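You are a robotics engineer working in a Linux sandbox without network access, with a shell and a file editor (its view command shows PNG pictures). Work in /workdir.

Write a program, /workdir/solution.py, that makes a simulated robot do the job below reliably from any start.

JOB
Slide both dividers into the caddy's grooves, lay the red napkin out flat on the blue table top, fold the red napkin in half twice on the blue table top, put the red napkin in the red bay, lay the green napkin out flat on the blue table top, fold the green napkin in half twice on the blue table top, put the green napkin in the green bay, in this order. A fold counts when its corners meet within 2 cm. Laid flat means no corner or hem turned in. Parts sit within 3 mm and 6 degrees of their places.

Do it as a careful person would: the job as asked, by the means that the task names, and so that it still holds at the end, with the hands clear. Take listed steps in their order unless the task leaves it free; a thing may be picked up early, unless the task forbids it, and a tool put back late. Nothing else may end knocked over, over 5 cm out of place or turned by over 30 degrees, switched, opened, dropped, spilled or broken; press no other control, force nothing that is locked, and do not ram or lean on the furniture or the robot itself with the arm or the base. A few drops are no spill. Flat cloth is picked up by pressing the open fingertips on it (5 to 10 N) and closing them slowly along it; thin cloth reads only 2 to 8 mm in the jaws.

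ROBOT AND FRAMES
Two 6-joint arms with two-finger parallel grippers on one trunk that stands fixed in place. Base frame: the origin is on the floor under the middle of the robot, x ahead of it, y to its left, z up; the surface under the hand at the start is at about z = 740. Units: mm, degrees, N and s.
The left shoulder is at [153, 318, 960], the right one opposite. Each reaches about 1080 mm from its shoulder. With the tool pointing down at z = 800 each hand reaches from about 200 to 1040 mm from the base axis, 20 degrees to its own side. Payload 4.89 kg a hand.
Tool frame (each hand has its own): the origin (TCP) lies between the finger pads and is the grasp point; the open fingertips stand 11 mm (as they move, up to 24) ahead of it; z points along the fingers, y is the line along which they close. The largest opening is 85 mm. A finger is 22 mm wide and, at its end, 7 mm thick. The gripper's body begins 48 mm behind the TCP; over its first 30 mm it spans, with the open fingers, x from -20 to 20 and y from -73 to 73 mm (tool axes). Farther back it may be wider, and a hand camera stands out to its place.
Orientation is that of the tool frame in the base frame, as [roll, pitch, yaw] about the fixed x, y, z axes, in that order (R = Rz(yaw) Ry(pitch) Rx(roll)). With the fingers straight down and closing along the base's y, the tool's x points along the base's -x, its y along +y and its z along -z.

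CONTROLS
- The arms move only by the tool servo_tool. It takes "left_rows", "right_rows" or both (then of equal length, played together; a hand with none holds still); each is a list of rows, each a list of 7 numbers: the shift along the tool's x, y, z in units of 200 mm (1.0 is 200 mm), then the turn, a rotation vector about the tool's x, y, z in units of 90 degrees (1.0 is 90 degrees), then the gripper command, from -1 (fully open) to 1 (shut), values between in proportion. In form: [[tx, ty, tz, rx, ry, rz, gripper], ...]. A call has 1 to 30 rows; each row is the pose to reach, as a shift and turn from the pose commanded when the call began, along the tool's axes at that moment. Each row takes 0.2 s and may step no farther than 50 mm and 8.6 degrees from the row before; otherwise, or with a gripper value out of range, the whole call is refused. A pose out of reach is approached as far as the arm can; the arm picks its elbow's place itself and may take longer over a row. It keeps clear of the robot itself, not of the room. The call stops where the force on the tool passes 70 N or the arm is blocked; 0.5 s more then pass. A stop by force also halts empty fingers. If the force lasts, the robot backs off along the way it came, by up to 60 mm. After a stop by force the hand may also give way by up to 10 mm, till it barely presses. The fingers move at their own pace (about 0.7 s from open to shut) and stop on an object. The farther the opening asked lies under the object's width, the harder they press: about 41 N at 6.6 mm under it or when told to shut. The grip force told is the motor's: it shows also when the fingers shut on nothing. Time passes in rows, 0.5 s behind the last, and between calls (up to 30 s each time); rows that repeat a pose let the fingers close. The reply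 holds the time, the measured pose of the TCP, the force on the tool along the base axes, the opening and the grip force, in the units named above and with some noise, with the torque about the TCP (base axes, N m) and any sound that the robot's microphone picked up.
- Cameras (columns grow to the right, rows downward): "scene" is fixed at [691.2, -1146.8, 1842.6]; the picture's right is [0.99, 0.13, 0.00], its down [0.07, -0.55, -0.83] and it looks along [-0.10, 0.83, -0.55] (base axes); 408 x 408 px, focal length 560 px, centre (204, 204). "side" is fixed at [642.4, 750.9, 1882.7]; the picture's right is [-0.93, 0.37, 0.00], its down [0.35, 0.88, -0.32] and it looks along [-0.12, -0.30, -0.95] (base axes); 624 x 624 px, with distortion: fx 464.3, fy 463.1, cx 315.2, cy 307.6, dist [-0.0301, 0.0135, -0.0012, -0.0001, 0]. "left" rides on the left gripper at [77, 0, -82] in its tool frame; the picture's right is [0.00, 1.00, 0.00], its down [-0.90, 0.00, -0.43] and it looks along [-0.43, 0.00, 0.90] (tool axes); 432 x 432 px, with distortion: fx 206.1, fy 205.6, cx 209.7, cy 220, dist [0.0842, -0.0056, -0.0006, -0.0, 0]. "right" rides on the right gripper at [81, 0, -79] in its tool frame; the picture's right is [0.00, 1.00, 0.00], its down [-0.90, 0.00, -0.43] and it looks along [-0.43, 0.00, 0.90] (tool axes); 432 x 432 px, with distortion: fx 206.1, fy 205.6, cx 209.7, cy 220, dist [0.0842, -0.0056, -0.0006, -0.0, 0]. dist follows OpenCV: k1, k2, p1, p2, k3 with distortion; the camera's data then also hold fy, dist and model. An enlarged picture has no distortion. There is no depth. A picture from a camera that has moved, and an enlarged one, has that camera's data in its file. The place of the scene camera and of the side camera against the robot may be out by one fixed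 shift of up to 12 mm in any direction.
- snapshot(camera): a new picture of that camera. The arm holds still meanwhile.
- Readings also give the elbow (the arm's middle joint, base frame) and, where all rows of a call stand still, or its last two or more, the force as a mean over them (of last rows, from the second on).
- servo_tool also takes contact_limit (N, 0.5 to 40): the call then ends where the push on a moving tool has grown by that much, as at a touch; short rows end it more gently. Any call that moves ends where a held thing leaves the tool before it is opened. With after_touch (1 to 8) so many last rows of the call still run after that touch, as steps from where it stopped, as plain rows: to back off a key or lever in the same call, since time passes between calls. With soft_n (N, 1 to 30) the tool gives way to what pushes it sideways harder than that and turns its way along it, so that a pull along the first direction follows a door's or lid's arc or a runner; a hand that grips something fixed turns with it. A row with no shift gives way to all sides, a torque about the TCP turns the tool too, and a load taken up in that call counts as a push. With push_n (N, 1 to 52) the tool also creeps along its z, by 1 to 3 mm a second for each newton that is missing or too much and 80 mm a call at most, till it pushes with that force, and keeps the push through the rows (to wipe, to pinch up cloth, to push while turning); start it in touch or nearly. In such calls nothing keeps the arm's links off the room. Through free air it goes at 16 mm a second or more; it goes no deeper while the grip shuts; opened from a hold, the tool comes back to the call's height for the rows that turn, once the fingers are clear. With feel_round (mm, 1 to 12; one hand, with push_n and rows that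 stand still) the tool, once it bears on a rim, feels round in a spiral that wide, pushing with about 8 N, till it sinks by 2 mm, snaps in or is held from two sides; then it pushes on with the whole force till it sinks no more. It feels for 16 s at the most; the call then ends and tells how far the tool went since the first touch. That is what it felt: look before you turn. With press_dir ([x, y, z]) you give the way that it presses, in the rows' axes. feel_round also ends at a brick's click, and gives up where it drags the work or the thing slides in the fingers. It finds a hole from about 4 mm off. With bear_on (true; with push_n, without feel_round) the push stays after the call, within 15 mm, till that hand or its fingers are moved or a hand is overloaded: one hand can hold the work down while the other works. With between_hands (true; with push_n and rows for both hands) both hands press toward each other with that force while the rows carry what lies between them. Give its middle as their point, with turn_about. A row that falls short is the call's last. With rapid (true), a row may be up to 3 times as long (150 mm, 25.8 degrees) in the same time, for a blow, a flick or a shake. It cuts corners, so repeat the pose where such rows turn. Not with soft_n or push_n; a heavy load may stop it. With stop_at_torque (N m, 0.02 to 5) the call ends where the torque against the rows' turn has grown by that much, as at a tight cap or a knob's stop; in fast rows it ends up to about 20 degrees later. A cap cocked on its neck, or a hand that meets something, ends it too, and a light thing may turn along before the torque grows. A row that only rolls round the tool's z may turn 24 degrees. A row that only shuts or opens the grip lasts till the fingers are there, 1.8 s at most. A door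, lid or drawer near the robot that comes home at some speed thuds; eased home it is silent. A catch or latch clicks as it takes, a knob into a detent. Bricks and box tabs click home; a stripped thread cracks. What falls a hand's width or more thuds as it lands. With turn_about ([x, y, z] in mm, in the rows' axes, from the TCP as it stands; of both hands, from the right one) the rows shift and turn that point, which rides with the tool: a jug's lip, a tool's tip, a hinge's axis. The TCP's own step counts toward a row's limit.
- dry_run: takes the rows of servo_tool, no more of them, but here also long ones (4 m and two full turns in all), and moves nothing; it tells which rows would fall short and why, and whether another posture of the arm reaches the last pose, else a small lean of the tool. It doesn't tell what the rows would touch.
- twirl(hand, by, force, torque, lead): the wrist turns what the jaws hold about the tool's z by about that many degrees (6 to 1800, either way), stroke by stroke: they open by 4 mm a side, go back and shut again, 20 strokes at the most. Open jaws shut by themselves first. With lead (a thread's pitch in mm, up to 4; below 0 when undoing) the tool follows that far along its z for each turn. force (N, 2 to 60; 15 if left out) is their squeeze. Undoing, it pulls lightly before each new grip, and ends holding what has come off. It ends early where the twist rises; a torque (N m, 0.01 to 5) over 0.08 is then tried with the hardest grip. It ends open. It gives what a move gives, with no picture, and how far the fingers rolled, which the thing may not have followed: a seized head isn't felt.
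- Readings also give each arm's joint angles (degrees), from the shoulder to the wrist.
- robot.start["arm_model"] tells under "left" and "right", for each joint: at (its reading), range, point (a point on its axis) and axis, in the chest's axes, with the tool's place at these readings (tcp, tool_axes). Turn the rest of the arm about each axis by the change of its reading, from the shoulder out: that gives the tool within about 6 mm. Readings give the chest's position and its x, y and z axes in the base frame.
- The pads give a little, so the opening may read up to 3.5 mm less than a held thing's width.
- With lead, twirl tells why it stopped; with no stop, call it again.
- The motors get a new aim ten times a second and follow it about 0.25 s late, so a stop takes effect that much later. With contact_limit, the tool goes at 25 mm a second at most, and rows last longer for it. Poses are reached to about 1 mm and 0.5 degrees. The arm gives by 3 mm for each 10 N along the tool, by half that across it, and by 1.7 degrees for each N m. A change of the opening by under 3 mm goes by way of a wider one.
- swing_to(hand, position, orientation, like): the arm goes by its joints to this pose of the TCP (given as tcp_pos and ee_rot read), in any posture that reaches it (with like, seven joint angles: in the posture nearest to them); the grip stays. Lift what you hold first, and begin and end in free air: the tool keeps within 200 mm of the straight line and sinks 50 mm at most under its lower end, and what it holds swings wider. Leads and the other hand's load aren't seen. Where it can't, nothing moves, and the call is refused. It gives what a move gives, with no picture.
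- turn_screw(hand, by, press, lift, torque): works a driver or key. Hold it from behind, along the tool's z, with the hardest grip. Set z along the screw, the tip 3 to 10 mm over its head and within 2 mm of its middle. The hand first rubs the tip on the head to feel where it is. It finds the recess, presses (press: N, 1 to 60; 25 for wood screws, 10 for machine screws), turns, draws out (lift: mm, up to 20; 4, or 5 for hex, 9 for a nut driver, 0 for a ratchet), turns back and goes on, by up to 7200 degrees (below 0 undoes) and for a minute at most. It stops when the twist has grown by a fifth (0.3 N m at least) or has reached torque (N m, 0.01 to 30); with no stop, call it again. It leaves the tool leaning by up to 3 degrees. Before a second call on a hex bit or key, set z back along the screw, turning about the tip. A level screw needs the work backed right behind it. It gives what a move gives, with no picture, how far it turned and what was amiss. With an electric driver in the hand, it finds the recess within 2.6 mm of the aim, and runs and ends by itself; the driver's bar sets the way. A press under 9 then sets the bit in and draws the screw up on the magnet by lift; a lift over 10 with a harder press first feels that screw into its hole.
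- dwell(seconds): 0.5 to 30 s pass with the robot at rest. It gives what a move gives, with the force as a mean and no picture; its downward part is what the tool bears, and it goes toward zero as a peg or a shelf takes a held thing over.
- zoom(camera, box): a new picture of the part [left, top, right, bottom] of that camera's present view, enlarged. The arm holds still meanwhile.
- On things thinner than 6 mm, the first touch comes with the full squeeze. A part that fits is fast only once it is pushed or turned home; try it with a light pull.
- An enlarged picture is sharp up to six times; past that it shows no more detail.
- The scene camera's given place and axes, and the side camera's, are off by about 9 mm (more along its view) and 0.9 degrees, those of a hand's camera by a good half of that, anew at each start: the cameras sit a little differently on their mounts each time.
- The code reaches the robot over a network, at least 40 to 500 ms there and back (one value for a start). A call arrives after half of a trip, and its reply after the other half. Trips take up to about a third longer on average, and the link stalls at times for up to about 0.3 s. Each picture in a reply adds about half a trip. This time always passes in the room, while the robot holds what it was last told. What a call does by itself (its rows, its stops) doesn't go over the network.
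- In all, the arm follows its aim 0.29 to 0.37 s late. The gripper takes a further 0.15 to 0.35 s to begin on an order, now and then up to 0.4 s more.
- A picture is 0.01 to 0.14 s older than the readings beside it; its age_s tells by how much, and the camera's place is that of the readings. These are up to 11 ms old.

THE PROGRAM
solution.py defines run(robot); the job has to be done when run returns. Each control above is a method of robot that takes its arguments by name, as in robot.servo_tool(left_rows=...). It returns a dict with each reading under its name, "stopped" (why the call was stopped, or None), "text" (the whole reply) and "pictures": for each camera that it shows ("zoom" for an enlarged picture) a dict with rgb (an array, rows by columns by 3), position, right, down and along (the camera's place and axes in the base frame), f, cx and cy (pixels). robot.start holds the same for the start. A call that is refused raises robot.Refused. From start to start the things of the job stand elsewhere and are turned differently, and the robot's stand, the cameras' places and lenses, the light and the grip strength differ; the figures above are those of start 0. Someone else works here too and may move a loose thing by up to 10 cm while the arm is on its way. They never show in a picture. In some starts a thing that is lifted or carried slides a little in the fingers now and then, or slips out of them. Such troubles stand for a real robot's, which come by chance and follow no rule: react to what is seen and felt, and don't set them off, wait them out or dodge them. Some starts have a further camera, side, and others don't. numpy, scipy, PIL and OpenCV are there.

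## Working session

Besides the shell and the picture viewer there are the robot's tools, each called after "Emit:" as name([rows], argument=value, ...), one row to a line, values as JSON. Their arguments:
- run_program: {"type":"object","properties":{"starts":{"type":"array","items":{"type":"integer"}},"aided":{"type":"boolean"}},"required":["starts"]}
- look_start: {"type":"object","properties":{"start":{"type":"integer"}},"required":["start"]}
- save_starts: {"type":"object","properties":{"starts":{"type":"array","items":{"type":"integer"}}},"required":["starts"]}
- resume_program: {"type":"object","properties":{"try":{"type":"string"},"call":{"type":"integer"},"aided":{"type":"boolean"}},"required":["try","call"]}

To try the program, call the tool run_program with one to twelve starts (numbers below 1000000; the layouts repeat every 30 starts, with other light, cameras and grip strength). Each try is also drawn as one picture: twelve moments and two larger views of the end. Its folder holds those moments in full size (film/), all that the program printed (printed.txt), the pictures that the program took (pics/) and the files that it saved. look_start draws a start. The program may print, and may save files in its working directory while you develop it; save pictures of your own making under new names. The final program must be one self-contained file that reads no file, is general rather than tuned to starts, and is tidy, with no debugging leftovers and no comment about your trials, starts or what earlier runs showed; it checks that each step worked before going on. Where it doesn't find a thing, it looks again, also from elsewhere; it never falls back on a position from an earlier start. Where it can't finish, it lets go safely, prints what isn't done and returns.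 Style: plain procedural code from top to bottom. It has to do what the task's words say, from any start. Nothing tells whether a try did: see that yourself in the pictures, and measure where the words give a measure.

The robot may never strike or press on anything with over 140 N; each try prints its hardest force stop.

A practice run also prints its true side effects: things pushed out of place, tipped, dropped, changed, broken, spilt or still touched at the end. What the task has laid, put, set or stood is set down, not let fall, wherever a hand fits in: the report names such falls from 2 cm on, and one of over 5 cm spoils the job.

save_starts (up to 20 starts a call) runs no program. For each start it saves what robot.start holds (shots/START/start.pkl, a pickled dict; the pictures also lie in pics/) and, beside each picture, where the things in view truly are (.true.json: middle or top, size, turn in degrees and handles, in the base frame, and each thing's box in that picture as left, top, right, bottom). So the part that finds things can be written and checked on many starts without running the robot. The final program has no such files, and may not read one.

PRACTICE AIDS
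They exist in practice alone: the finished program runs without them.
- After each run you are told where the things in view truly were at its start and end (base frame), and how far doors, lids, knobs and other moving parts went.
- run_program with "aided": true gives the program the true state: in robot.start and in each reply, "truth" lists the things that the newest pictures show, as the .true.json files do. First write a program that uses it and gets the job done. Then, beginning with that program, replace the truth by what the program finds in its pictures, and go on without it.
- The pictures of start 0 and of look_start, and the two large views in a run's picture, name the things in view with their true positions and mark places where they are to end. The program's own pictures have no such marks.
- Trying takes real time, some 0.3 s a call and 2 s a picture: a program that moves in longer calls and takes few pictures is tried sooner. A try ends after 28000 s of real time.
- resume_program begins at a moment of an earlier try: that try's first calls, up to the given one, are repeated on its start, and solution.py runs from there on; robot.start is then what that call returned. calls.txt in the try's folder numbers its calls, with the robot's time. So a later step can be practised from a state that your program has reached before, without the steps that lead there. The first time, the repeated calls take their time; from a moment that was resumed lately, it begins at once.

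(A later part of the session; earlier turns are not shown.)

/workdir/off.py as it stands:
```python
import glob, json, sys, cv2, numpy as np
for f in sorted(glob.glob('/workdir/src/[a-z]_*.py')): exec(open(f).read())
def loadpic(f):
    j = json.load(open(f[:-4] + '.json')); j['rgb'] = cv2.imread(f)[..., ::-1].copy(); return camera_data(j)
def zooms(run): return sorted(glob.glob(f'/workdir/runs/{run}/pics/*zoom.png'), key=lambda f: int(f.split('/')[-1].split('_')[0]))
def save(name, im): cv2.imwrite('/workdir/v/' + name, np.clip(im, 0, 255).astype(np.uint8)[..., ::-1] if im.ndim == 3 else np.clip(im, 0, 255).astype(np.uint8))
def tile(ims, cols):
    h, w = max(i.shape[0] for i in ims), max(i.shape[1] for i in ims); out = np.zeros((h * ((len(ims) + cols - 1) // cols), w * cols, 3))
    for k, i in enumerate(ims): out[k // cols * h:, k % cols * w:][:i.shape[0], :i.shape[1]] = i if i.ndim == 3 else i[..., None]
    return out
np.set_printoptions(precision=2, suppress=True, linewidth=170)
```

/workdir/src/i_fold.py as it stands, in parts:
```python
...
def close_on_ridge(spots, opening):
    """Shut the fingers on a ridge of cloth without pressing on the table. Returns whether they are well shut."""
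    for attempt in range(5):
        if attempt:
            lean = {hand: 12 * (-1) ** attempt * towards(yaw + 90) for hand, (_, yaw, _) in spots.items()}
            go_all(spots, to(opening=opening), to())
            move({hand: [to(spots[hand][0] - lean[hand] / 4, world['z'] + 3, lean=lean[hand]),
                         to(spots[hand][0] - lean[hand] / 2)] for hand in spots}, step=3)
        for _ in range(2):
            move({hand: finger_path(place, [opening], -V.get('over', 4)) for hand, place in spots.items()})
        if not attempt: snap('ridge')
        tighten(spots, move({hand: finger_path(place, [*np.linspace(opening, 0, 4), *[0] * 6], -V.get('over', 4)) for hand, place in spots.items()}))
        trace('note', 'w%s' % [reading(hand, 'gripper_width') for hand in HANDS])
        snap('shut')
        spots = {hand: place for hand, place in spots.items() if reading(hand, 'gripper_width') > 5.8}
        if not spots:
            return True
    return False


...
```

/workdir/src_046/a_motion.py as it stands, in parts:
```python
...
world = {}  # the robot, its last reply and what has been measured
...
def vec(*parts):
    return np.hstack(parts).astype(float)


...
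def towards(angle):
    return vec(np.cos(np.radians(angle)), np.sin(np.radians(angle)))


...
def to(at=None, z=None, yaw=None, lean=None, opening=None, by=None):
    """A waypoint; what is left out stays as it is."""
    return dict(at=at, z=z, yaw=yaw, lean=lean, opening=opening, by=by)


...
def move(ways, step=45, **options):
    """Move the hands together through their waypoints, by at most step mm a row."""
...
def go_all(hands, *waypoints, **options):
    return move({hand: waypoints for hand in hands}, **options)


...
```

```bash
cd /workdir && cat brief.py views.py seq.py corners.py mk.sh; cat /tmp/t.py
```

```text
import sys,re,glob,numpy as np
starts=sys.argv[2:] or sorted((int(d.split('start')[1]) for d in glob.glob(f'/workdir/runs/{sys.argv[1]}_start*')))
for s in starts:
    on=False; out=[]
    L=open(f'/workdir/runs/{sys.argv[1]}_start{s}/log.txt').read().split('\n')
    for i,l in enumerate(L):
        if l.startswith('VARIANT'): on=True; out.append(f'\n#{s}'+re.findall(r"'colour': '(\w)",l)[0]); continue
        if not on: continue
        m=re.match(r'(\d+) \[\d+\] (.*)',l)
        if 'STOP' in l: out.append('STOP:'+('slip' if 'left the tool' in l else 'force' if 'force on' in l else 'reach '+''.join((re.findall(r'(\w+) hand out.*?\(row \d+: ([^(;]*)',l)+[('?',)])[0])[:30] if 'reach' in l else l[:60]))
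        st=re.match(r'STATE \d+ (strip|packet|bay) (\[\[.*\]\]) ([\d.]+)',l)
        if st:
            c=np.array(eval(st[2])); d=np.sort(np.linalg.norm(c[:,None]-c,axis=2)[np.triu_indices(4,1)])
            out.append('<%d,%d>'%(d[0],d[1]) if st[1]=='strip' else '<<%d>>'%d[-1])
        if not m: continue
        t=m[2]
        if t.startswith('VIEW'):
            n=t.split()[1]
            if 'corner' not in n: out.append(('\n     ' if 'heap' in n and not out[-1].startswith('\n') else '')+n[:7]+(f'@{m[1]}' if 'heap' in n or 'strip' in n else '')+':'+t.split()[2].lstrip('0'))
        elif t.startswith('corner'): out.append('c%s'%(round(float(re.findall(r"'short': ([\d.]+)",t)[0])) if 'short' in t else 'None'))
        elif t.startswith('uncurl'): out.append('U'+t.split()[1])
        elif t.startswith('rubbed'): out.append('R')
        elif t.startswith('note'): out.append(t[5:])
        elif t.startswith('shut'):
            w=[x.split(', ')[2] for x in re.findall(r'\((.*?)\)',t)]
            if float(w[0])<15: out.append('p'+'/'.join(w))
        elif t.startswith('put down'): out.append('PUT')
    print(' '.join(out)[1:])
"""views.py run tag [cols] [half]: top views of the saved VIEW moments with truth corners (cyan) and found ones (yellow)."""
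exec(open('/workdir/off.py').read()); import pickle, re
def load(f):
    d = pickle.load(open(f, 'rb')); world.update(d['world']); return d
def files(run, tag): return sorted(glob.glob(f'/workdir/runs/{run}_start*/*_{tag}.pkl'), key=lambda f: (int(re.findall(r'start(\d+)', f)[0]), f))
def draw(f, half=210, px=400):
    d = load(f); c = np.array(d['truth'][0], float) if d['truth'] else np.zeros((0, 3))
    mid = (d['box'][0] + d['box'][1]) / 2 if d['box'] else c[:, :2].mean(0); step = 2 * half / px
    v = cloth_view(d['picture'], d['colour'], mid - half, mid + half)
    if v and 'bay' not in f: mid = (v['outline'].min(0) + v['outline'].max(0)) / 2
    if 'bay' in f: mid = bay_middle(world['caddy'], d['colour'])[:2]
    im = np.ascontiguousarray(np.clip(top_view(d['picture'], mid - half, mid + half, 747 if 'bay' in f else 741, step)['rgb'], 0, 255).astype(np.uint8)[:px, :px])
    P = lambda p: tuple(int(k) for k in ((p[:2] - mid + half) / step)[::-1])
    for i, p in enumerate(c): cv2.circle(im, P(p), 3, (0, 255, 255), 1); cv2.putText(im, str(i), P(p + (-4, 4, 0)), 0, 0.45, (0, 0, 200), 1)
    for k in (find_corners(v) if v and 'bay' not in f else []): cv2.line(im, P(k['tip']), P(k['tip'] - 12 * towards(k['inward'])), (255, 255, 0), 1); cv2.putText(im, '%d' % (k['score'] * 100), P(k['tip'] - 22 * towards(k['inward']) + (4, -8)), 0, 0.4, (255, 255, 0), 1)
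    cv2.putText(im, re.findall(r'start(\d+)', f)[0] + ' ' + f.split('/')[-1][:-4] + (' %.2f' % v['area'] if v else ''), (3, 13), 0, 0.45, (255, 255, 255), 1)
    return im
if __name__ == '__main__':
    a = sys.argv; save('a.png', tile([draw(f, int(a[4]) if len(a) > 4 else 210, int(a[5]) if len(a) > 5 else 400) for t in a[2].split(',') for f in files(a[1], t)], int(a[3]) if len(a) > 3 else 4))
"""seq.py cols half px run:start:names ... : chosen VIEW moments"""
import sys; A=sys.argv[:]; sys.argv=['x']; __name__='m'; exec(open('/workdir/views.py').read())
ims=[]
for a in A[4:]:
    run,s,names=a.split(':')
    for n in names.split(','): ims+=[draw(f,int(A[2]),int(A[3])) for f in sorted(glob.glob(f'/workdir/runs/{run}_start{s}/*{n}*.pkl'))]
save('a.png',tile(ims,int(A[1])))
exec(open('/workdir/off.py').read()); import pickle, re
ims=[]
for s in sys.argv[2:]:
    L=open(f'runs/{sys.argv[1]}_start{s}/log.txt').read().split('\n'); act=''; prev=None; items=[]
    for i,l in enumerate(L):
        if ' uncurl ' in l: act+='U'+l.split()[-1]
        if ' rubbed' in l: act+='R'
        if ' mend ' in l: act+=l.split(' mend ')[1][:12]
        m=re.search(r'VIEW (\d+_corner)',l)
        if m and 'short' in L[i+2]:
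            tip=vec(*map(float,re.search(r'array\(\[(.*?)\]',L[i+2])[1].split(','))); short=float(re.search(r"'short': ([\d.]+)",L[i+2])[1]); inw=float(re.search(r"'inward': ([-\d.]+)",L[i+2])[1])
            if short>=5 or act:
                d=pickle.load(open(f'runs/{sys.argv[1]}_start{s}/{m[1]}.pkl','rb')); world.update(d['world'])
                u=towards(inw); g=np.mgrid[0:150,0:150]*0.7; P=tip+(g[0][...,None]-15)*towards(inw-45)+(g[1][...,None]-15)*towards(inw+45)
                px=project(d['picture'],np.dstack([P,np.full((150,150),741.)])).astype(np.float32); im=cv2.remap(d['picture']['rgb'],px,None,cv2.INTER_LINEAR)
                z=''
                if d['truth']:
                    c=np.array(d['truth'][0],float); k=np.argmin(norm(c[:,:2]-tip)); q=((c[k,:2]-tip)@np.array([towards(inw+45),towards(inw-45)]).T+15)/0.7
                    cv2.circle(im,(int(q[0]),int(q[1])),3,(0,255,255),1); z=f'#{k} z{c[k,2]-741:.0f}'
                im[-26:]=0; cv2.putText(im,f'{s}:{m[1][:2]} c{short:.0f} {z}',(2,135),0,0.4,(255,255,255),1); cv2.putText(im,act,(2,147),0,0.4,(255,255,0),1); ims.append(im)
            act=''
save('a.png',tile(ims,12))
#!/bin/bash
cat src/[a-z]_*.py src/dev.py e.py > solution.py; python3 -m pyflakes solution.py 2>/dev/null; python3 -c "import ast;ast.parse(open('/workdir/solution.py').read())"
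exec(open('/workdir/mock.py').read())
print(find_bearings(), world['caddy'], world['table'], robot.t)
robot.bars=[]; robot.held=2
V.update(grab=((62,22,36),)*2, tri=((760, 330, 222), (660, 332, 190), (700, 335, 160), (720, 340, 120), (640, 345, 70), (540, 345, 20), (390, 345, 6)))
for colour,poly in (('red',(490,680,-11,130,170)),('green',(740,660,8,130,170))):
    V['colour']=colour; robot.polys=[poly+(colour,)]; V['end lean']=15*(colour=='red')
    view=find_napkin(colour); print(first_corner(view))
    _look=look
    def look(hand,colour,centre,size,yaw=0):
        robot.polys=[(500,330,0,130,130,colour)] if hand=='right' else [(490,345,45,170,170,colour)]
        return _look(hand,colour,centre,size,yaw)
    print(spread_out(colour,view), robot.t); look=_look
    robot.polys=[(552,347,3,300,300,colour)]; view=even_out(colour); print(bool(view))
    print(lay_again(*box_corners(view,-45,45),False), lay_again(*box_corners(view,-135,135),True))
    robot.polys=[(478,347,-2,150,300,colour)]; view=fold_once(colour,view); print(bool(view),robot.t)
    robot.held=8; robot.polys=[(476,290,1,150,150,colour)]; view=fold_again(colour,view); print(bool(view),robot.t); robot.held=2
    print(stow(colour,view), robot.t)
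    for h in HANDS:
        park('left'); go(h,to((500,300),900,opening=0)); put_down()
    move(abreast(200,((500,345),300,90))); go_all(HANDS,to(opening=0,by=(-200,0,0),lean=(-25,0))); put_down()
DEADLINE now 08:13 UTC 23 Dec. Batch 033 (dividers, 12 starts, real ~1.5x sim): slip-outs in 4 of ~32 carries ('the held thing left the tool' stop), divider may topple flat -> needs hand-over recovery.
Divider pivots in jaws (<6 N at one end) -> 12 deg trap. Held/seated divider hides felt inner edges -> measure caddy with empty hand above the middle. Table touch with shut fingers gave one 70 N spike -> dropped (table z=740 always).
Arm static error up to 1-3 mm after a move (no ringing), settle needs a loop. Overexposed cameras exist (start 3 left).
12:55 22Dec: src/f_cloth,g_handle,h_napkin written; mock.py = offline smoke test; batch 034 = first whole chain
```

```bash
cd /workdir && python3 - <<'E'
s=open('src/i_fold.py').read()
old="""            lean = {hand: 12 * (-1) ** attempt * towards(yaw + 90) for hand, (_, yaw, _) in spots.items()}
            go_all(spots, to(opening=opening), to())
            move({hand: [to(spots[hand][0] - lean[hand] / 4, world['z'] + 3, lean=lean[hand]),
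                         to(spots[hand][0] - lean[hand] / 2)] for hand in spots}, step=3)
"""
new="""            lean = vec(0, (12, 0, 20, 0)[attempt - 1])
            go_all(spots, to(opening=opening), to())
            move({hand: [to(point - lean / 4, world['z'] + 3, lean=lean), to(point - lean / 2 + (0, 5 * (attempt % 2 == 0)))]
                  for hand, (point, _, _) in spots.items()}, step=3)
"""
assert old in s
open('src/i_fold.py','w').write(s.replace(old,new))
E
./mk.sh; cd /tmp/m && python3 /tmp/t.py 2>&1 | tail -20; grep -c STOP log.txt; grep STOP log.txt | cut -c1-250
```

```text
True [589.   45.2 746.    0.1] [[331. -88.]
 [880. 848.]] 55.900000000000006
{'tip': array([409.5, 608.9]), 'inward': 33.962222105596894, 'score': 0.9182304997146288, 'hems': array([130.4, 170.4])}
True 145.70000000000002
True
True True
True 272.7000000000001
True 352.29999999999995
True 382.3999999999999
{'tip': array([687.2, 566.8]), 'inward': 52.790496615194975, 'score': 0.9400358699477736, 'hems': array([130.3, 170.5])}
True 548.3999999999999
True
True True
True 675.3999999999996
True 754.7999999999994
True 785.0999999999993grep: log.txt: No such file or directory
grep: log.txt: No such file or directory
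```

```bash
cd /tmp/m; ls | head -30; head -30 /workdir/mock.py; ls /tmp/m/*.txt /workdir/*.txt 2>/dev/null
```

```text
"""Kinematic mock: runs solution.py's motion code with a drawn planar scene; reports row limits and reach."""
import sys, os, pickle, numpy as np, cv2
from scipy.spatial.transform import Rotation as R
sys.path.insert(0, '/workdir'); import kin
class Mock:
    class Refused(Exception): pass
    def __init__(s):
        s.start = pickle.load(open('/workdir/shots/0/start.pkl', 'rb')); s.t = 0; s.pose = {}; s.q = {}; s.w = {}; s.held = 2.0; s.cam = {}; s.polys = []; s.bars = [(576, 360, -58, 0), (692, 323, -92, 0)]; s.ik = True
        for h in ('left', 'right'):
            s.pose[h] = (np.array(s.start[h+'_tcp_pos'], float), R.from_euler('xyz', s.start[h+'_ee_rot'], degrees=True).as_matrix()); s.q[h] = np.array(s.start[h+'_joint angles']); s.w[h] = 85
            p = s.start['pictures'][h]; P, A = s.pose[h]; s.cam[h] = (A.T@(np.array(p['position'])-P), A.T@np.array([p['right'], p['down'], p['along']]).T)
    def reply(s, stopped=None):
        r = dict(clock=s.t, text='', stopped=stopped, pictures={})
        for h, (P, A) in s.pose.items():
            r.update({h+'_tcp_pos': P.tolist(), h+'_ee_rot': R.from_matrix(A).as_euler('xyz', degrees=True).tolist(), h+'_force': [0, 0, 7], h+'_ft_torque': [0, 0, 0], h+'_gripper_width': max(s.w[h], s.held), h+'_grip_force': 41, h+'_joint angles': s.q[h].tolist()})
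        return r
    def dwell(s, seconds): s.t += seconds; return s.reply()
    def servo_tool(s, left_rows=None, right_rows=None, **o):
        for h, rows in (('left', left_rows), ('right', right_rows)):
            if not rows: continue
            assert len(rows) <= 30
            P0, A0 = s.pose[h]; bad = None
            for i, r in enumerate(rows):
                P = P0+A0@np.array(r[:3])*200; A = A0@R.from_rotvec(np.array(r[3:6])*90, degrees=True).as_matrix()
                assert np.linalg.norm(P-s.pose[h][0]) <= 50 and R.from_matrix(A.T@s.pose[h][1]).magnitude() <= np.radians(8.6), (h, i)
                s.pose[h] = P, A; s.w[h] = (1-r[6])*42.5
                if s.ik and (i % 3 == 0 or i == len(rows)-1):
                    s.q[h], e, pts = kin.ik(h, P, A, s.q[h])
                    if e > 3 or abs(s.q[h][6]) > 168: bad = (h, round(s.t), P.round(), s.q[h].round(), round(e, 1))
            if bad: print('REACH', *bad)
```

Emit:
run_program(starts=[24,25,26,27,28,29,30,31,32,33,34,35], aided=true)

```text
start 24: the program ran to its end; ended at 708 s after 317 calls; force stops 0; side effects: none; picture: runs/048_start24/film.png
truly, at the start (base frame, mm): divider middle [608.0, 389.0, 766.0], turned -98.0 degrees; divider middle [673.0, 290.0, 766.0], turned -96.0 degrees; red napkin middle [475.0, 701.0, 759.0], its own corners [[462.0, 781.0, 741.0], [390.0, 681.0, 764.0], [434.0, 593.0, 741.0], [567.0, 773.0, 741.0]], 31% lying open; blue table top top [608.0, 380.0, 740.0], turned -90.0 degrees; red bay top [463.0, 45.0, 746.0], turned -90.0 degrees; green napkin middle [695.0, 690.0, 757.0], its own corners [[692.0, 796.0, 759.0], [682.0, 703.0, 741.0], [690.0, 562.0, 741.0], [730.0, 737.0, 741.0]], 25% lying open; green bay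 top [715.0, 45.0, 746.0], turned -90.0 degrees; table caddy middle [589.0, 45.0, 762.0], turned -90.0 degrees
truly, at the end (base frame, mm): divider middle [568.0, 44.0, 772.0], turned -90.0 degrees; divider middle [611.0, 44.0, 772.0], turned -90.0 degrees; red napkin middle [459.0, 50.0, 749.0], its own corners [[397.0, 122.0, 750.0], [374.0, 116.0, 751.0], [383.0, 126.0, 747.0], [403.0, 121.0, 751.0]], 27% lying open; blue table top top [608.0, 380.0, 740.0], turned -90.0 degrees; red bay top [464.0, 45.0, 746.0], turned -90.0 degrees; green napkin middle [570.0, 396.0, 748.0], its own corners [[574.0, 415.0, 741.0], [702.0, 523.0, 741.0], [539.0, 378.0, 742.0], [448.0, 298.0, 741.0]], 57% lying open; green bay top [716.0, 45.0, 746.0], turned -90.0 degrees
truly, parts that move: light switch rocker turns from -7 (shut) to 7 (open) degrees: 7 at the start, 7 to 7 on the way, 7 at the end

start 25: the program ran to its end; ended at 747 s after 325 calls; force stops 1, the hardest at 70 N; side effects: none; picture: runs/048_start25/film.png
truly, at the start (base frame, mm): divider middle [571.0, 373.0, 766.0], turned -123.0 degrees; divider middle [674.0, 314.0, 766.0], turned -100.0 degrees; red napkin middle [475.0, 701.0, 759.0], its own corners [[462.0, 781.0, 741.0], [390.0, 681.0, 764.0], [434.0, 593.0, 741.0], [567.0, 773.0, 741.0]], 31% lying open; blue table top top [608.0, 380.0, 740.0], turned -90.0 degrees; red bay top [463.0, 45.0, 746.0], turned -90.0 degrees; green napkin middle [695.0, 690.0, 757.0], its own corners [[692.0, 796.0, 759.0], [682.0, 703.0, 741.0], [690.0, 562.0, 741.0], [730.0, 737.0, 741.0]], 25% lying open; green bay top [715.0, 45.0, 746.0], turned -90.0 degrees; table caddy middle [589.0, 45.0, 762.0], turned -90.0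 degrees
truly, at the end (base frame, mm): divider middle [566.0, 44.0, 772.0], turned -90.0 degrees; divider middle [612.0, 45.0, 772.0], turned -90.0 degrees; red napkin middle [437.0, 32.0, 765.0], its own corners [[386.0, 60.0, 756.0], [426.0, 47.0, 746.0], [373.0, 67.0, 768.0], [394.0, 79.0, 763.0]], 20% lying open; blue table top top [608.0, 380.0, 740.0], turned -90.0 degrees; red bay top [463.0, 45.0, 746.0], turned -90.0 degrees; green napkin middle [533.0, 351.0, 741.0], its own corners [[381.0, 506.0, 741.0], [396.0, 225.0, 741.0], [682.0, 195.0, 743.0], [682.0, 486.0, 751.0]], 97% lying open; green bay top [715.0, 45.0, 746.0], turned -90.0 degrees
truly, parts that move: light switch rocker turns from -7 (shut) to 7 (open) degrees: 7 at the start, 7 to 7 on the way, 7 at the end

start 26: the program ran to its end; ended at 748 s after 368 calls; force stops 2, the hardest at 70 N; side effects: none; picture: runs/048_start26/film.png
truly, at the start (base frame, mm): divider middle [558.0, 348.0, 766.0], turned -94.0 degrees; divider middle [668.0, 269.0, 766.0], turned -70.0 degrees; red napkin middle [475.0, 701.0, 759.0], its own corners [[462.0, 781.0, 741.0], [390.0, 681.0, 764.0], [434.0, 593.0, 741.0], [567.0, 773.0, 741.0]], 31% lying open; blue table top top [608.0, 380.0, 740.0], turned -90.0 degrees; red bay top [463.0, 45.0, 746.0], turned -90.0 degrees; green napkin middle [695.0, 690.0, 757.0], its own corners [[692.0, 796.0, 759.0], [682.0, 703.0, 741.0], [690.0, 562.0, 741.0], [730.0, 737.0, 741.0]], 25% lying open; green bay top [715.0, 45.0, 746.0], turned -90.0 degrees; table caddy middle [589.0, 45.0, 762.0], turned -90.0 degrees
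truly, at the end (base frame, mm): divider middle [567.0, 46.0, 772.0], turned -90.0 degrees; divider middle [612.0, 44.0, 772.0], turned -90.0 degrees; red napkin middle [468.0, 41.0, 749.0], its own corners [[394.0, 110.0, 756.0], [386.0, 104.0, 747.0], [397.0, 113.0, 747.0], [415.0, 101.0, 748.0]], 26% lying open; blue table top top [608.0, 380.0, 740.0], turned -90.0 degrees; red bay top [463.0, 45.0, 746.0], turned -90.0 degrees; green napkin middle [568.0, 321.0, 745.0], its own corners [[650.0, 214.0, 741.0], [623.0, 478.0, 741.0], [378.0, 406.0, 747.0], [514.0, 160.0, 752.0]], 74% lying open; green bay top [715.0, 45.0, 746.0], turned -90.0 degrees; table caddy middle [589.0, 45.0, 762.0], turned -90.0 degrees
truly, parts that move: light switch rocker turns from -7 (shut) to 7 (open) degrees: 7 at the start, 7 to 7 on the way, 7 at the end

start 27: the program ran to its end; ended at 951 s after 430 calls; force stops 0; side effects: napkin green is still touched; picture: runs/048_start27/film.png
truly, at the start (base frame, mm): divider middle [606.0, 309.0, 766.0], turned -84.0 degrees; divider middle [553.0, 381.0, 766.0], turned -99.0 degrees; red napkin middle [474.0, 701.0, 759.0], its own corners [[462.0, 781.0, 741.0], [390.0, 682.0, 764.0], [434.0, 594.0, 741.0], [567.0, 773.0, 741.0]], 31% lying open; blue table top top [608.0, 380.0, 740.0], turned -90.0 degrees; red bay top [463.0, 45.0, 746.0], turned -90.0 degrees; green napkin middle [695.0, 691.0, 757.0], its own corners [[692.0, 796.0, 759.0], [681.0, 703.0, 741.0], [689.0, 562.0, 741.0], [729.0, 737.0, 741.0]], 25% lying open; green bay top [715.0, 45.0, 746.0], turned -90.0 degrees; table caddy middle [589.0, 45.0, 762.0], turned -90.0 degrees; light switch rocker middle [885.0, -200.0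, 1143.0], turned to 7.0 degrees (shut -7.0, open 7.0)
truly, at the end (base frame, mm): divider middle [610.0, 44.0, 772.0], turned -90.0 degrees; divider middle [566.0, 46.0, 772.0], turned -90.0 degrees; red napkin middle [475.0, 49.0, 752.0], its own corners [[419.0, 143.0, 754.0], [393.0, 129.0, 748.0], [444.0, 138.0, 747.0], [381.0, 59.0, 749.0]], 29% lying open; blue table top top [608.0, 380.0, 740.0], turned -90.0 degrees; red bay top [462.0, 45.0, 746.0], turned -90.0 degrees; green napkin middle [590.0, 408.0, 751.0], its own corners [[615.0, 390.0, 741.0], [696.0, 491.0, 740.0], [631.0, 461.0, 741.0], [434.0, 300.0, 751.0]], 43% lying open; green bay top [714.0, 45.0, 746.0], turned -90.0 degrees
truly, parts that move: light switch rocker turns from -7 (shut) to 7 (open) degrees: 7 at the start, 7 to 7 on the way, 7 at the end
cap

start 28: the program ran to its end; ended at 863 s after 359 calls; force stops 0; side effects: none; picture: runs/048_start28/film.png
truly, at the start (base frame, mm): divider middle [558.0, 330.0, 766.0], turned -117.0 degrees; divider middle [686.0, 358.0, 766.0], turned -115.0 degrees; red napkin middle [475.0, 701.0, 759.0], its own corners [[462.0, 781.0, 741.0], [390.0, 681.0, 764.0], [434.0, 593.0, 741.0], [567.0, 773.0, 741.0]], 31% lying open; blue table top top [608.0, 380.0, 740.0], turned -90.0 degrees; red bay top [463.0, 45.0, 746.0], turned -90.0 degrees; green napkin middle [695.0, 690.0, 757.0], its own corners [[692.0, 796.0, 759.0], [682.0, 703.0, 741.0], [690.0, 562.0, 741.0], [730.0, 737.0, 741.0]], 25% lying open; green bay top [715.0, 45.0, 746.0], turned -90.0 degrees; table caddy middle [589.0, 45.0, 762.0], turned -90.0 degrees
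truly, at the end (base frame, mm): divider middle [567.0, 45.0, 772.0], turned -90.0 degrees; divider middle [611.0, 46.0, 772.0], turned -90.0 degrees; red napkin middle [474.0, 38.0, 751.0], its own corners [[391.0, 105.0, 751.0], [392.0, 91.0, 747.0], [393.0, 80.0, 748.0], [414.0, 118.0, 755.0]], 27% lying open; blue table top top [608.0, 380.0, 740.0], turned -90.0 degrees; red bay top [463.0, 45.0, 746.0], turned -90.0 degrees; green napkin middle [609.0, 405.0, 752.0], its own corners [[627.0, 504.0, 750.0], [641.0, 391.0, 741.0], [482.0, 325.0, 741.0], [526.0, 356.0, 741.0]], 33% lying open; green bay top [715.0, 45.0, 746.0], turned -90.0 degrees
truly, parts that move: light switch rocker turns from -7 (shut) to 7 (open) degrees: 7 at the start, 7 to 7 on the way, 7 at the end

start 29: the program ran to its end; ended at 450 s after 235 calls; force stops 0; side effects: none; picture: runs/048_start29/film.png
truly, at the start (base frame, mm): divider middle [560.0, 312.0, 766.0], turned -109.0 degrees; divider middle [691.0, 285.0, 766.0], turned -95.0 degrees; red napkin middle [475.0, 701.0, 759.0], its own corners [[462.0, 781.0, 741.0], [390.0, 681.0, 764.0], [434.0, 593.0, 741.0], [567.0, 773.0, 741.0]], 31% lying open; blue table top top [608.0, 380.0, 740.0], turned -90.0 degrees; red bay top [463.0, 45.0, 746.0], turned -90.0 degrees; green napkin middle [695.0, 690.0, 757.0], its own corners [[692.0, 796.0, 759.0], [682.0, 703.0, 741.0], [690.0, 562.0, 741.0], [730.0, 737.0, 741.0]], 25% lying open; green bay top [715.0, 45.0, 746.0], turned -90.0 degrees; table caddy middle [589.0, 45.0, 762.0], turned -90.0 degrees
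truly, at the end (base frame, mm): divider middle [567.0, 45.0, 772.0], turned -90.0 degrees; divider middle [611.0, 45.0, 772.0], turned -90.0 degrees; red napkin middle [469.0, 43.0, 773.0], its own corners [[398.0, 79.0, 747.0], [456.0, 43.0, 758.0], [556.0, 43.0, 747.0], [458.0, 86.0, 747.0]], 22% lying open; blue table top top [608.0, 380.0, 740.0], turned -90.0 degrees; red bay top [463.0, 45.0, 746.0], turned -90.0 degrees; green napkin middle [578.0, 430.0, 751.0], its own corners [[481.0, 326.0, 753.0], [531.0, 377.0, 741.0], [689.0, 446.0, 741.0], [611.0, 452.0, 741.0]], 35% lying open; green bay top [715.0, 45.0, 746.0], turned -90.0 degrees; table caddy middle [589.0, 45.0, 762.0], turned -90.0 degrees
truly, parts that move: light switch rocker turns from -7 (shut) to 7 (open) degrees: 7 at the start, 7 to 7 on the way, 7 at the end

start 30: the program ran to its end; ended at 740 s after 324 calls; force stops 0; side effects: none; picture: runs/048_start30/film.png
truly, at the start (base frame, mm): divider middle [576.0, 360.0, 766.0], turned -58.0 degrees; divider middle [692.0, 323.0, 766.0], turned -92.0 degrees; red napkin middle [475.0, 701.0, 759.0], its own corners [[462.0, 781.0, 741.0], [390.0, 681.0, 764.0], [434.0, 593.0, 741.0], [567.0, 773.0, 741.0]], 31% lying open; blue table top top [608.0, 380.0, 740.0], turned -90.0 degrees; red bay top [463.0, 45.0, 746.0], turned -90.0 degrees; green napkin middle [695.0, 690.0, 757.0], its own corners [[692.0, 796.0, 759.0], [682.0, 703.0, 741.0], [690.0, 562.0, 741.0], [730.0, 737.0, 741.0]], 25% lying open; green bay top [715.0, 45.0, 746.0], turned -90.0 degrees; table caddy middle [589.0, 45.0, 762.0], turned -90.0 degrees; light switch rocker middle [884.0, -200.0, 1143.0], turned to 7.0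 degrees (shut -7.0, open 7.0)
truly, at the end (base frame, mm): divider middle [567.0, 44.0, 772.0], turned -90.0 degrees; divider middle [611.0, 45.0, 772.0], turned -90.0 degrees; red napkin middle [475.0, 45.0, 750.0], its own corners [[419.0, 132.0, 747.0], [397.0, 97.0, 758.0], [398.0, 106.0, 749.0], [421.0, 130.0, 753.0]], 26% lying open; blue table top top [608.0, 380.0, 740.0], turned -90.0 degrees; red bay top [463.0, 45.0, 746.0], turned -90.0 degrees; green napkin middle [528.0, 345.0, 742.0], its own corners [[393.0, 188.0, 742.0], [680.0, 209.0, 741.0], [658.0, 493.0, 752.0], [379.0, 478.0, 749.0]], 95% lying open; green bay top [715.0, 45.0, 746.0], turned -90.0 degrees; table caddy middle [589.0, 45.0, 762.0], turned -90.0 degrees
truly, parts that move: light switch rocker turns from -7 (shut) to 7 (open) degrees: 7 at the start, 7 to 7 on the way, 7 at the end

start 31: the program ran to its end; ended at 691 s after 330 calls; force stops 0; side effects: none; picture: runs/048_start31/film.png
truly, at the start (base frame, mm): divider middle [560.0, 298.0, 766.0], turned -110.0 degrees; divider middle [648.0, 346.0, 766.0], turned -101.0 degrees; red napkin middle [475.0, 701.0, 759.0], its own corners [[462.0, 781.0, 741.0], [390.0, 681.0, 764.0], [434.0, 593.0, 741.0], [567.0, 773.0, 741.0]], 31% lying open; blue table top top [608.0, 380.0, 740.0], turned -90.0 degrees; red bay top [463.0, 45.0, 746.0], turned -90.0 degrees; green napkin middle [695.0, 690.0, 757.0], its own corners [[692.0, 796.0, 759.0], [682.0, 703.0, 741.0], [690.0, 562.0, 741.0], [730.0, 737.0, 741.0]], 25% lying open; green bay top [715.0, 45.0, 746.0], turned -90.0 degrees; table caddy middle [589.0, 45.0, 762.0], turned -90.0 degrees; light switch rocker middle [884.0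, -200.0, 1143.0], turned to 7.0 degrees (shut -7.0, open 7.0)
truly, at the end (base frame, mm): divider middle [567.0, 45.0, 772.0], turned -90.0 degrees; divider middle [611.0, 44.0, 772.0], turned -90.0 degrees; red napkin middle [474.0, 46.0, 750.0], its own corners [[399.0, 118.0, 749.0], [398.0, 106.0, 747.0], [402.0, 112.0, 747.0], [400.0, 120.0, 753.0]], 26% lying open; blue table top top [608.0, 380.0, 740.0], turned -90.0 degrees; red bay top [463.0, 44.0, 746.0], turned -90.0 degrees; green napkin middle [435.0, 270.0, 760.0], its own corners [[571.0, 280.0, 756.0], [440.0, 288.0, 743.0], [421.0, 207.0, 746.0], [431.0, 296.0, 741.0]], 23% lying open; green bay top [715.0, 44.0, 746.0], turned -90.0 degrees
truly, parts that move: light switch rocker turns from -7 (shut) to 7 (open) degrees: 7 at the start, 7 to 7 on the way, 7 at the end

start 32: the program ran to its end; ended at 692 s after 312 calls; force stops 0; side effects: none; picture: runs/048_start32/film.png
truly, at the start (base frame, mm): divider middle [545.0, 345.0, 766.0], turned -118.0 degrees; divider middle [686.0, 343.0, 766.0], turned -81.0 degrees; red napkin middle [475.0, 701.0, 759.0], its own corners [[462.0, 781.0, 741.0], [390.0, 681.0, 764.0], [434.0, 593.0, 741.0], [567.0, 773.0, 741.0]], 31% lying open; blue table top top [608.0, 380.0, 740.0], turned -90.0 degrees; red bay top [463.0, 45.0, 746.0], turned -90.0 degrees; green napkin middle [695.0, 690.0, 757.0], its own corners [[692.0, 796.0, 759.0], [682.0, 703.0, 741.0], [690.0, 562.0, 741.0], [730.0, 737.0, 741.0]], 25% lying open; green bay top [715.0, 45.0, 746.0], turned -90.0 degrees; table caddy middle [589.0, 45.0, 762.0], turned -90.0 degrees
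truly, at the end (base frame, mm): divider middle [567.0, 44.0, 772.0], turned -90.0 degrees; divider middle [611.0, 45.0, 772.0], turned -90.0 degrees; red napkin middle [470.0, 45.0, 751.0], its own corners [[409.0, 110.0, 748.0], [387.0, 98.0, 751.0], [408.0, 136.0, 747.0], [402.0, 119.0, 751.0]], 28% lying open; blue table top top [608.0, 380.0, 740.0], turned -90.0 degrees; red bay top [463.0, 45.0, 746.0], turned -90.0 degrees; green napkin middle [582.0, 400.0, 750.0], its own corners [[560.0, 384.0, 741.0], [661.0, 493.0, 750.0], [480.0, 428.0, 741.0], [473.0, 319.0, 741.0]], 51% lying open; green bay top [715.0, 45.0, 746.0], turned -90.0 degrees

start 33: the program ran to its end; ended at 835 s after 352 calls; force stops 0; side effects: none; picture: runs/048_start33/film.png
truly, at the start (base frame, mm): divider middle [570.0, 296.0, 766.0], turned -76.0 degrees; divider middle [693.0, 315.0, 766.0], turned -80.0 degrees; red napkin middle [475.0, 701.0, 759.0], its own corners [[462.0, 781.0, 741.0], [390.0, 681.0, 764.0], [434.0, 593.0, 741.0], [567.0, 773.0, 741.0]], 31% lying open; blue table top top [608.0, 380.0, 740.0], turned -90.0 degrees; red bay top [463.0, 45.0, 746.0], turned -90.0 degrees; green napkin middle [695.0, 690.0, 757.0], its own corners [[692.0, 796.0, 759.0], [682.0, 703.0, 741.0], [690.0, 562.0, 741.0], [730.0, 737.0, 741.0]], 25% lying open; green bay top [715.0, 45.0, 746.0], turned -90.0 degrees; table caddy middle [589.0, 45.0, 762.0], turned -90.0 degrees
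truly, at the end (base frame, mm): divider middle [569.0, 43.0, 772.0], turned -90.0 degrees; divider middle [613.0, 43.0, 772.0], turned -90.0 degrees; red napkin middle [467.0, 41.0, 749.0], its own corners [[384.0, 103.0, 748.0], [396.0, 112.0, 747.0], [405.0, 117.0, 747.0], [390.0, 104.0, 749.0]], 27% lying open; blue table top top [608.0, 380.0, 740.0], turned -90.0 degrees; red bay top [464.0, 44.0, 746.0], turned -90.0 degrees; green napkin middle [614.0, 408.0, 749.0], its own corners [[584.0, 326.0, 752.0], [683.0, 493.0, 741.0], [587.0, 525.0, 746.0], [513.0, 288.0, 741.0]], 47% lying open; green bay top [716.0, 43.0, 746.0], turned -90.0 degrees

start 34: the program ran to its end; ended at 618 s after 284 calls; force stops 0; side effects: none; picture: runs/048_start34/film.png
truly, at the start (base frame, mm): divider middle [560.0, 312.0, 766.0], turned -92.0 degrees; divider middle [656.0, 281.0, 766.0], turned -73.0 degrees; red napkin middle [475.0, 701.0, 759.0], its own corners [[462.0, 781.0, 741.0], [390.0, 681.0, 764.0], [434.0, 593.0, 741.0], [567.0, 773.0, 741.0]], 31% lying open; blue table top top [608.0, 380.0, 740.0], turned -90.0 degrees; red bay top [463.0, 45.0, 746.0], turned -90.0 degrees; green napkin middle [695.0, 690.0, 757.0], its own corners [[692.0, 796.0, 759.0], [682.0, 703.0, 741.0], [690.0, 562.0, 741.0], [730.0, 737.0, 741.0]], 25% lying open; green bay top [715.0, 45.0, 746.0], turned -90.0 degrees; table caddy middle [589.0, 45.0, 762.0], turned -90.0 degrees
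truly, at the end (base frame, mm): divider middle [566.0, 45.0, 772.0], turned -90.0 degrees; divider middle [612.0, 44.0, 772.0], turned -90.0 degrees; red napkin middle [463.0, 45.0, 749.0], its own corners [[369.0, 113.0, 747.0], [403.0, 113.0, 748.0], [400.0, 114.0, 747.0], [392.0, 121.0, 750.0]], 28% lying open; blue table top top [608.0, 380.0, 740.0], turned -90.0 degrees; red bay top [463.0, 45.0, 746.0], turned -90.0 degrees; green napkin middle [516.0, 280.0, 758.0], its own corners [[555.0, 298.0, 741.0], [489.0, 265.0, 741.0], [393.0, 229.0, 741.0], [486.0, 256.0, 741.0]], 26% lying open; green bay top [715.0, 45.0, 746.0], turned -90.0 degrees
truly, parts that move: light switch rocker turns from -7 (shut) to 7 (open) degrees: 7 at the start, 7 to 7 on the way, 7 at the end

start 35: the program ran to its end; ended at 768 s after 368 calls; force stops 0; side effects: none; picture: runs/048_start35/film.png
truly, at the start (base frame, mm): divider middle [575.0, 300.0, 766.0], turned -101.0 degrees; divider middle [643.0, 330.0, 766.0], turned -97.0 degrees; red napkin middle [475.0, 701.0, 759.0], its own corners [[462.0, 781.0, 741.0], [390.0, 681.0, 764.0], [434.0, 593.0, 741.0], [567.0, 773.0, 741.0]], 31% lying open; blue table top top [608.0, 380.0, 740.0], turned -90.0 degrees; red bay top [463.0, 45.0, 746.0], turned -90.0 degrees; green napkin middle [695.0, 690.0, 757.0], its own corners [[692.0, 796.0, 759.0], [682.0, 703.0, 741.0], [690.0, 562.0, 741.0], [730.0, 737.0, 741.0]], 25% lying open; green bay top [715.0, 45.0, 746.0], turned -90.0 degrees; table caddy middle [589.0, 45.0, 762.0], turned -90.0 degrees
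truly, at the end (base frame, mm): divider middle [567.0, 44.0, 772.0], turned -90.0 degrees; divider middle [611.0, 45.0, 772.0], turned -90.0 degrees; red napkin middle [457.0, 47.0, 765.0], its own corners [[372.0, 72.0, 756.0], [401.0, 86.0, 748.0], [390.0, 81.0, 747.0], [391.0, 84.0, 750.0]], 16% lying open; blue table top top [608.0, 380.0, 740.0], turned -90.0 degrees; red bay top [463.0, 45.0, 746.0], turned -90.0 degrees; green napkin middle [558.0, 341.0, 743.0], its own corners [[687.0, 197.0, 741.0], [689.0, 490.0, 741.0], [386.0, 476.0, 746.0], [470.0, 196.0, 749.0]], 85% lying open; green bay top [715.0, 45.0, 746.0], turned -90.0 degrees; table caddy middle [589.0, 45.0, 762.0], turned -90.0 degrees
truly, parts that move: light switch rocker turns from -7 (shut) to 7 (open) degrees: 7 at the start, 7 to 7 on the way, 7 at the end
```

```bash
cd /workdir && python3 brief.py 048; python3 views.py 048 kite 8 200 240
```

```text
#24r 01_heap@161:.33 g62/36 p1.9 02_kite:.3 L347 [ 93. 101.] p2.0 03_tria:.59 p2.1 04_laid:1.03 c3 c4 c1 c0 09_flat:1.04 p2.0/2.4 10_stri@328:.53 <2,4> STOP:slip w[4.3, 3.0] 11_pack:.27 <<7>> s4.5 12_bay:None <<29>> 
#24g 13_heap@436:.26 g62/36 p2.0 14_kite:.24 L300 [161. 110.] g62/28 p0.0 p0.1 p0.4 PUT 
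     15_heap@522:.41 g62/36 p7.5 16_kite:.12 L221 [0. 0.] g28/30 p0.7 p1.5 17_kite:.38 L329 [0. 0.] g28/30 p1.6 18_kite:.36 L329 [0. 0.] g28/30 p1.7 19_kite:.39 L332 [0. 0.] PUT
#25r 01_heap@147:.33 g62/36 p2.0 02_kite:.26 L345 [ 90. 140.] p2.1 03_tria:.48 p1.6 04_laid:1.04 c1 c3 c4 c5 09_flat:1.03 p2.1/1.9 10_stri@308:.54 <5,6> STOP:slip w[4.4, 3.0] 11_pack:.27 <<15>> s11.2 12_bay:None <<60>> 
#25g 13_heap@407:.27 g62/28 p6.1 p6.6 14_kite:.22 L299 [ 63. 107.] g62/28 p0.2 p0.1 p5.6 15_kite:.25 L349 [ 86. 104.] p1.9 16_tria:.56 p2.3 17_laid:1.02 c0 c13 U2.1 c18 U1.8 c17 PUT 
     22_heap@668:1.03 g62/28 STOP:force p0.1 p0.0 PUT
#26r 01_heap@140:.33 g62/36 p2.0 02_kite:.29 L349 [183.  75.] p1.5 03_tria:.55 p2.4 04_laid:.98 c1 c11 U1.6 c10 U1.7 c11 PUT 
     09_heap@297:.97 g62/36 p2.0 10_kite:.29 L333 [0. 0.] g28/30 p1.6 11_kite:.33 L350 [129. 153.] p2.1 12_tria:.62 p1.6 13_laid:1.03 c5 c1 c3 c2 18_flat:1.03 p2.2/2.1 19_stri@493:.53 <6,14> STOP:slip w[3.0, 2.5] 20_pack:.29 <<42>> s3.3 21_bay:None <<29>> 
#26g 22_heap@588:.26 g28/30 p0.1 p1.4 23_kite:.2 L318 [71. 90.] p2.3 24_tria:.35 p1.9 25_laid:.73 PUT 
     26_heap@705:.73 g28/30 STOP:force p0.0 STOP:force p10.4 PUT
#27r 01_heap@270:.33 g62/36 p2.0 02_kite:.33 L345 [ 90. 154.] p1.5 03_tria:.53 p1.7 04_laid:.96 c1 c13 U0.0 R c13 U1.0 c2 c2 c5 11_flat:.96 p1.8/1.5 12_stri@492:.56 <33,63> STOP:slip w[2.1, 3.4] 13_pack:.32 <<124>> s3.7 14_bay:None <<101>> 
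#27g 15_heap@595:.26 g45/28 p0.0 p1.7 16_kite:.36 L369 [150.  99.] p2.1 17_tria:.44 p1.6 18_laid:1.02 c3 c7 c25 p1.2/2.1 p1.6 22_laid:1.02 c16 U1.8 c28 U2.0 c23 c0 PUT 
     27_heap@880:1.02 g45/28 p2.1 28_kite:.47 L342 [0. 0.] g28/30 p1.4
#28r 01_heap@304:.33 g62/36 p2.1 02_kite:.29 L349 [ 81. 132.] p1.7 03_tria:.56 p2.1 04_laid:1.01 c0 c4 c8 c2 09_flat:1.02 p2.0/2.0 10_stri@479:.52 STOP:slip w[5.2, 2.5] 11_pack:.27 s3.1 12_bay:None <<43>> 
#28g 13_heap@577:.26 g62/36 p5.1 14_kite:.24 L305 [172. 105.] g28/30 p0.1 p1.3 STOP:slip PUT 
     15_heap@671:.21 g28/30 p3.4 16_kite:.14 L270 [0. 0.] g28/30 p1.6 17_kite:.21 L335 [0. 0.] g28/30 p1.3 18_kite:.28 L318 [0. 0.] g28/30 p0.8 p8.1 19_kite:.15 L286 [0. 0.] PUT
#29r 01_heap@142:.33 g62/36 p2.1 02_kite:.36 L348 [185. 110.] p1.9 03_tria:.51 p5.1 04_laid:.58 PUT 
     05_heap@245:.59 g62/36 p8.4 06_kite:.28 L294 [0. 0.] g28/30 p0.0 p1.6 STOP:slip PUT PUT p2.6 
#29g 07_heap@342:.26 g62/28 p1.4 STOP:slip PUT 
     08_heap@370:.32 g28/30 p4.5 09_kite:.22 L279 [0. 0.] g28/30 p0.0 p0.2 p0.1 PUT
#30r 01_heap@147:.33 g62/36 p2.0 02_kite:.27 L345 [ 90. 119.] p1.9 03_tria:.56 p1.7 04_laid:1.02 c1 c2 c7 c6 09_flat:1.02 p1.8/1.8 10_stri@311:.53 <5,6> STOP:slip w[3.4, 2.7] 11_pack:.27 <<11>> s2.9 12_bay:None <<42>> 
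#30g 13_heap@410:.26 g28/30 p5.5 p4.7 14_kite:.16 L243 [0. 0.] g28/30 p0.0 p2.9 STOP:slip PUT 
     15_heap@522:.25 g28/30 p4.8 16_kite:.08 L203 [0. 0.] g28/30 p4.8 17_kite:.36 L340 [81. 96.] p2.0 18_tria:.7 p0.7 p1.3 19_laid:.98 c12 U0.0 R c9 U0.0 R c10 c2 PUT
#31r 01_heap@142:.33 g62/36 p2.3 02_kite:.3 L347 [ 96. 119.] p2.0 03_tria:.54 p1.9 04_laid:1.03 c1 c1 c1 c1 09_flat:1.03 p4.2/2.1 10_stri@304:.53 <4,5> w[3.5, 4.4] 11_pack:.28 <<24>> s3.3 12_bay:None <<15>> 
#31g 13_heap@397:.26 g45/28 p0.1 p0.0 p3.1 14_kite:.33 L365 [81. 66.] p0.1 p10.3 15_tria:.42 p1.5 16_laid:.85 c5 c6 p2.0/1.9 19_laid:.95 c19 U2.1 c26 U1.8 c16 c8 PUT 
     24_heap@670:.98 g45/28 p1.6 STOP:slip PUT
#32r 01_heap@146:.33 g62/36 p1.9 02_kite:.33 L348 [ 80. 139.] p1.6 03_tria:.52 p1.8 04_laid:.95 c1 c11 U1.5 c3 p1.7/1.6 08_laid:1.01 c5 c6 c6 c2 13_flat:1.01 p1.6/1.5 14_stri@372:.53 <9,42> w[2.1, 2.2] 15_pack:.28 <<38>> s3.7 16_bay:None <<43>> 
#32g 17_heap@463:.26 g62/36 p1.3 STOP:slip PUT 
     18_heap@491:.33 g62/36 p2.3 19_kite:.18 L253 [202. 120.] g45/28 p1.9 20_kite:.41 L344 [0. 0.] g28/30 p0.2 p1.4 21_kite:.44 L333 [0. 0.] g28/30 p0.9 p1.5 22_kite:.32 L323 [0. 0.] PUT
#33r 01_heap@164:.33 g62/36 p2.1 02_kite:.31 L347 [ 90. 142.] p1.8 03_tria:.57 p1.7 04_laid:1.0 c1 c2 c0 c1 09_flat:1.0 p2.1/1.9 10_stri@338:.52 <1,4> w[2.7, 2.4] 11_pack:.29 <<44>> s3.3 12_bay:None <<25>> 
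#33g 13_heap@432:.26 g62/28 p0.0 p0.0 p6.1 14_kite:.17 L289 [86. 99.] g45/28 p0.1 p1.3 15_kite:.19 L323 [0. 0.] g28/30 p1.7 16_kite:.13 L263 [0. 0.] g28/30 p0.0 p4.9 17_kite:.2 L298 [0. 0.] PUT 
     18_heap@661:.41 g28/30 p1.6 19_kite:.28 L329 [0. 0.] g28/30 p1.4 20_kite:.3 L324 [0. 0.] g28/30 p1.3 21_kite:.23 L303 [0. 0.] g28/30 p1.7 22_kite:.23 L293 [0. 0.] PUT
#34r 01_heap@149:.33 g62/36 p1.9 02_kite:.34 L344 [ 99. 126.] p1.9 03_tria:.53 p2.1 04_laid:1.02 c2 c2 c6 c2 09_flat:1.02 p2.3/2.1 10_stri@313:.53 <3,5> w[2.6, 11.0] w[2.6, 5.6] 11_pack:.3 <<29>> s3.6 12_bay:None <<34>> 
#34g 13_heap@438:.26 g28/30 p0.4 p3.9 14_kite:.24 L329 [0. 0.] g28/30 p0.2 p1.3 STOP:slip PUT 
     15_heap@537:.27 g28/30 p1.8 16_kite:.13 L226 [122.  45.] g45/28 p0.1 p0.0 p1.4 STOP:slip PUT
#35r 01_heap@165:.33 g62/36 p1.8 02_kite:.32 L346 [119. 116.] p1.8 03_tria:.54 p2.1 04_laid:1.02 c1 c1 c3 c8 09_flat:1.02 p2.1/2.0 10_stri@346:.53 <2,6> STOP:slip w[2.6, 6.2] w[2.6, 2.9] 11_pack:.29 <<36>> s1.5 PUT p4.4 
#35g 12_heap@466:.26 g45/28 p0.1 p0.1 p2.0 13_kite:.27 L370 [ 54. 114.] p2.1 14_tria:.54 p2.4 15_laid:.59 PUT 
     16_heap@596:.59 g28/30 p0.0 p1.6 17_kite:.22 L342 [86. 42.] p2.1 18_tria:.51 p1.4 19_laid:.87 c4 c13 U0.1 R c14 U0.0 R c14 PUT
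```

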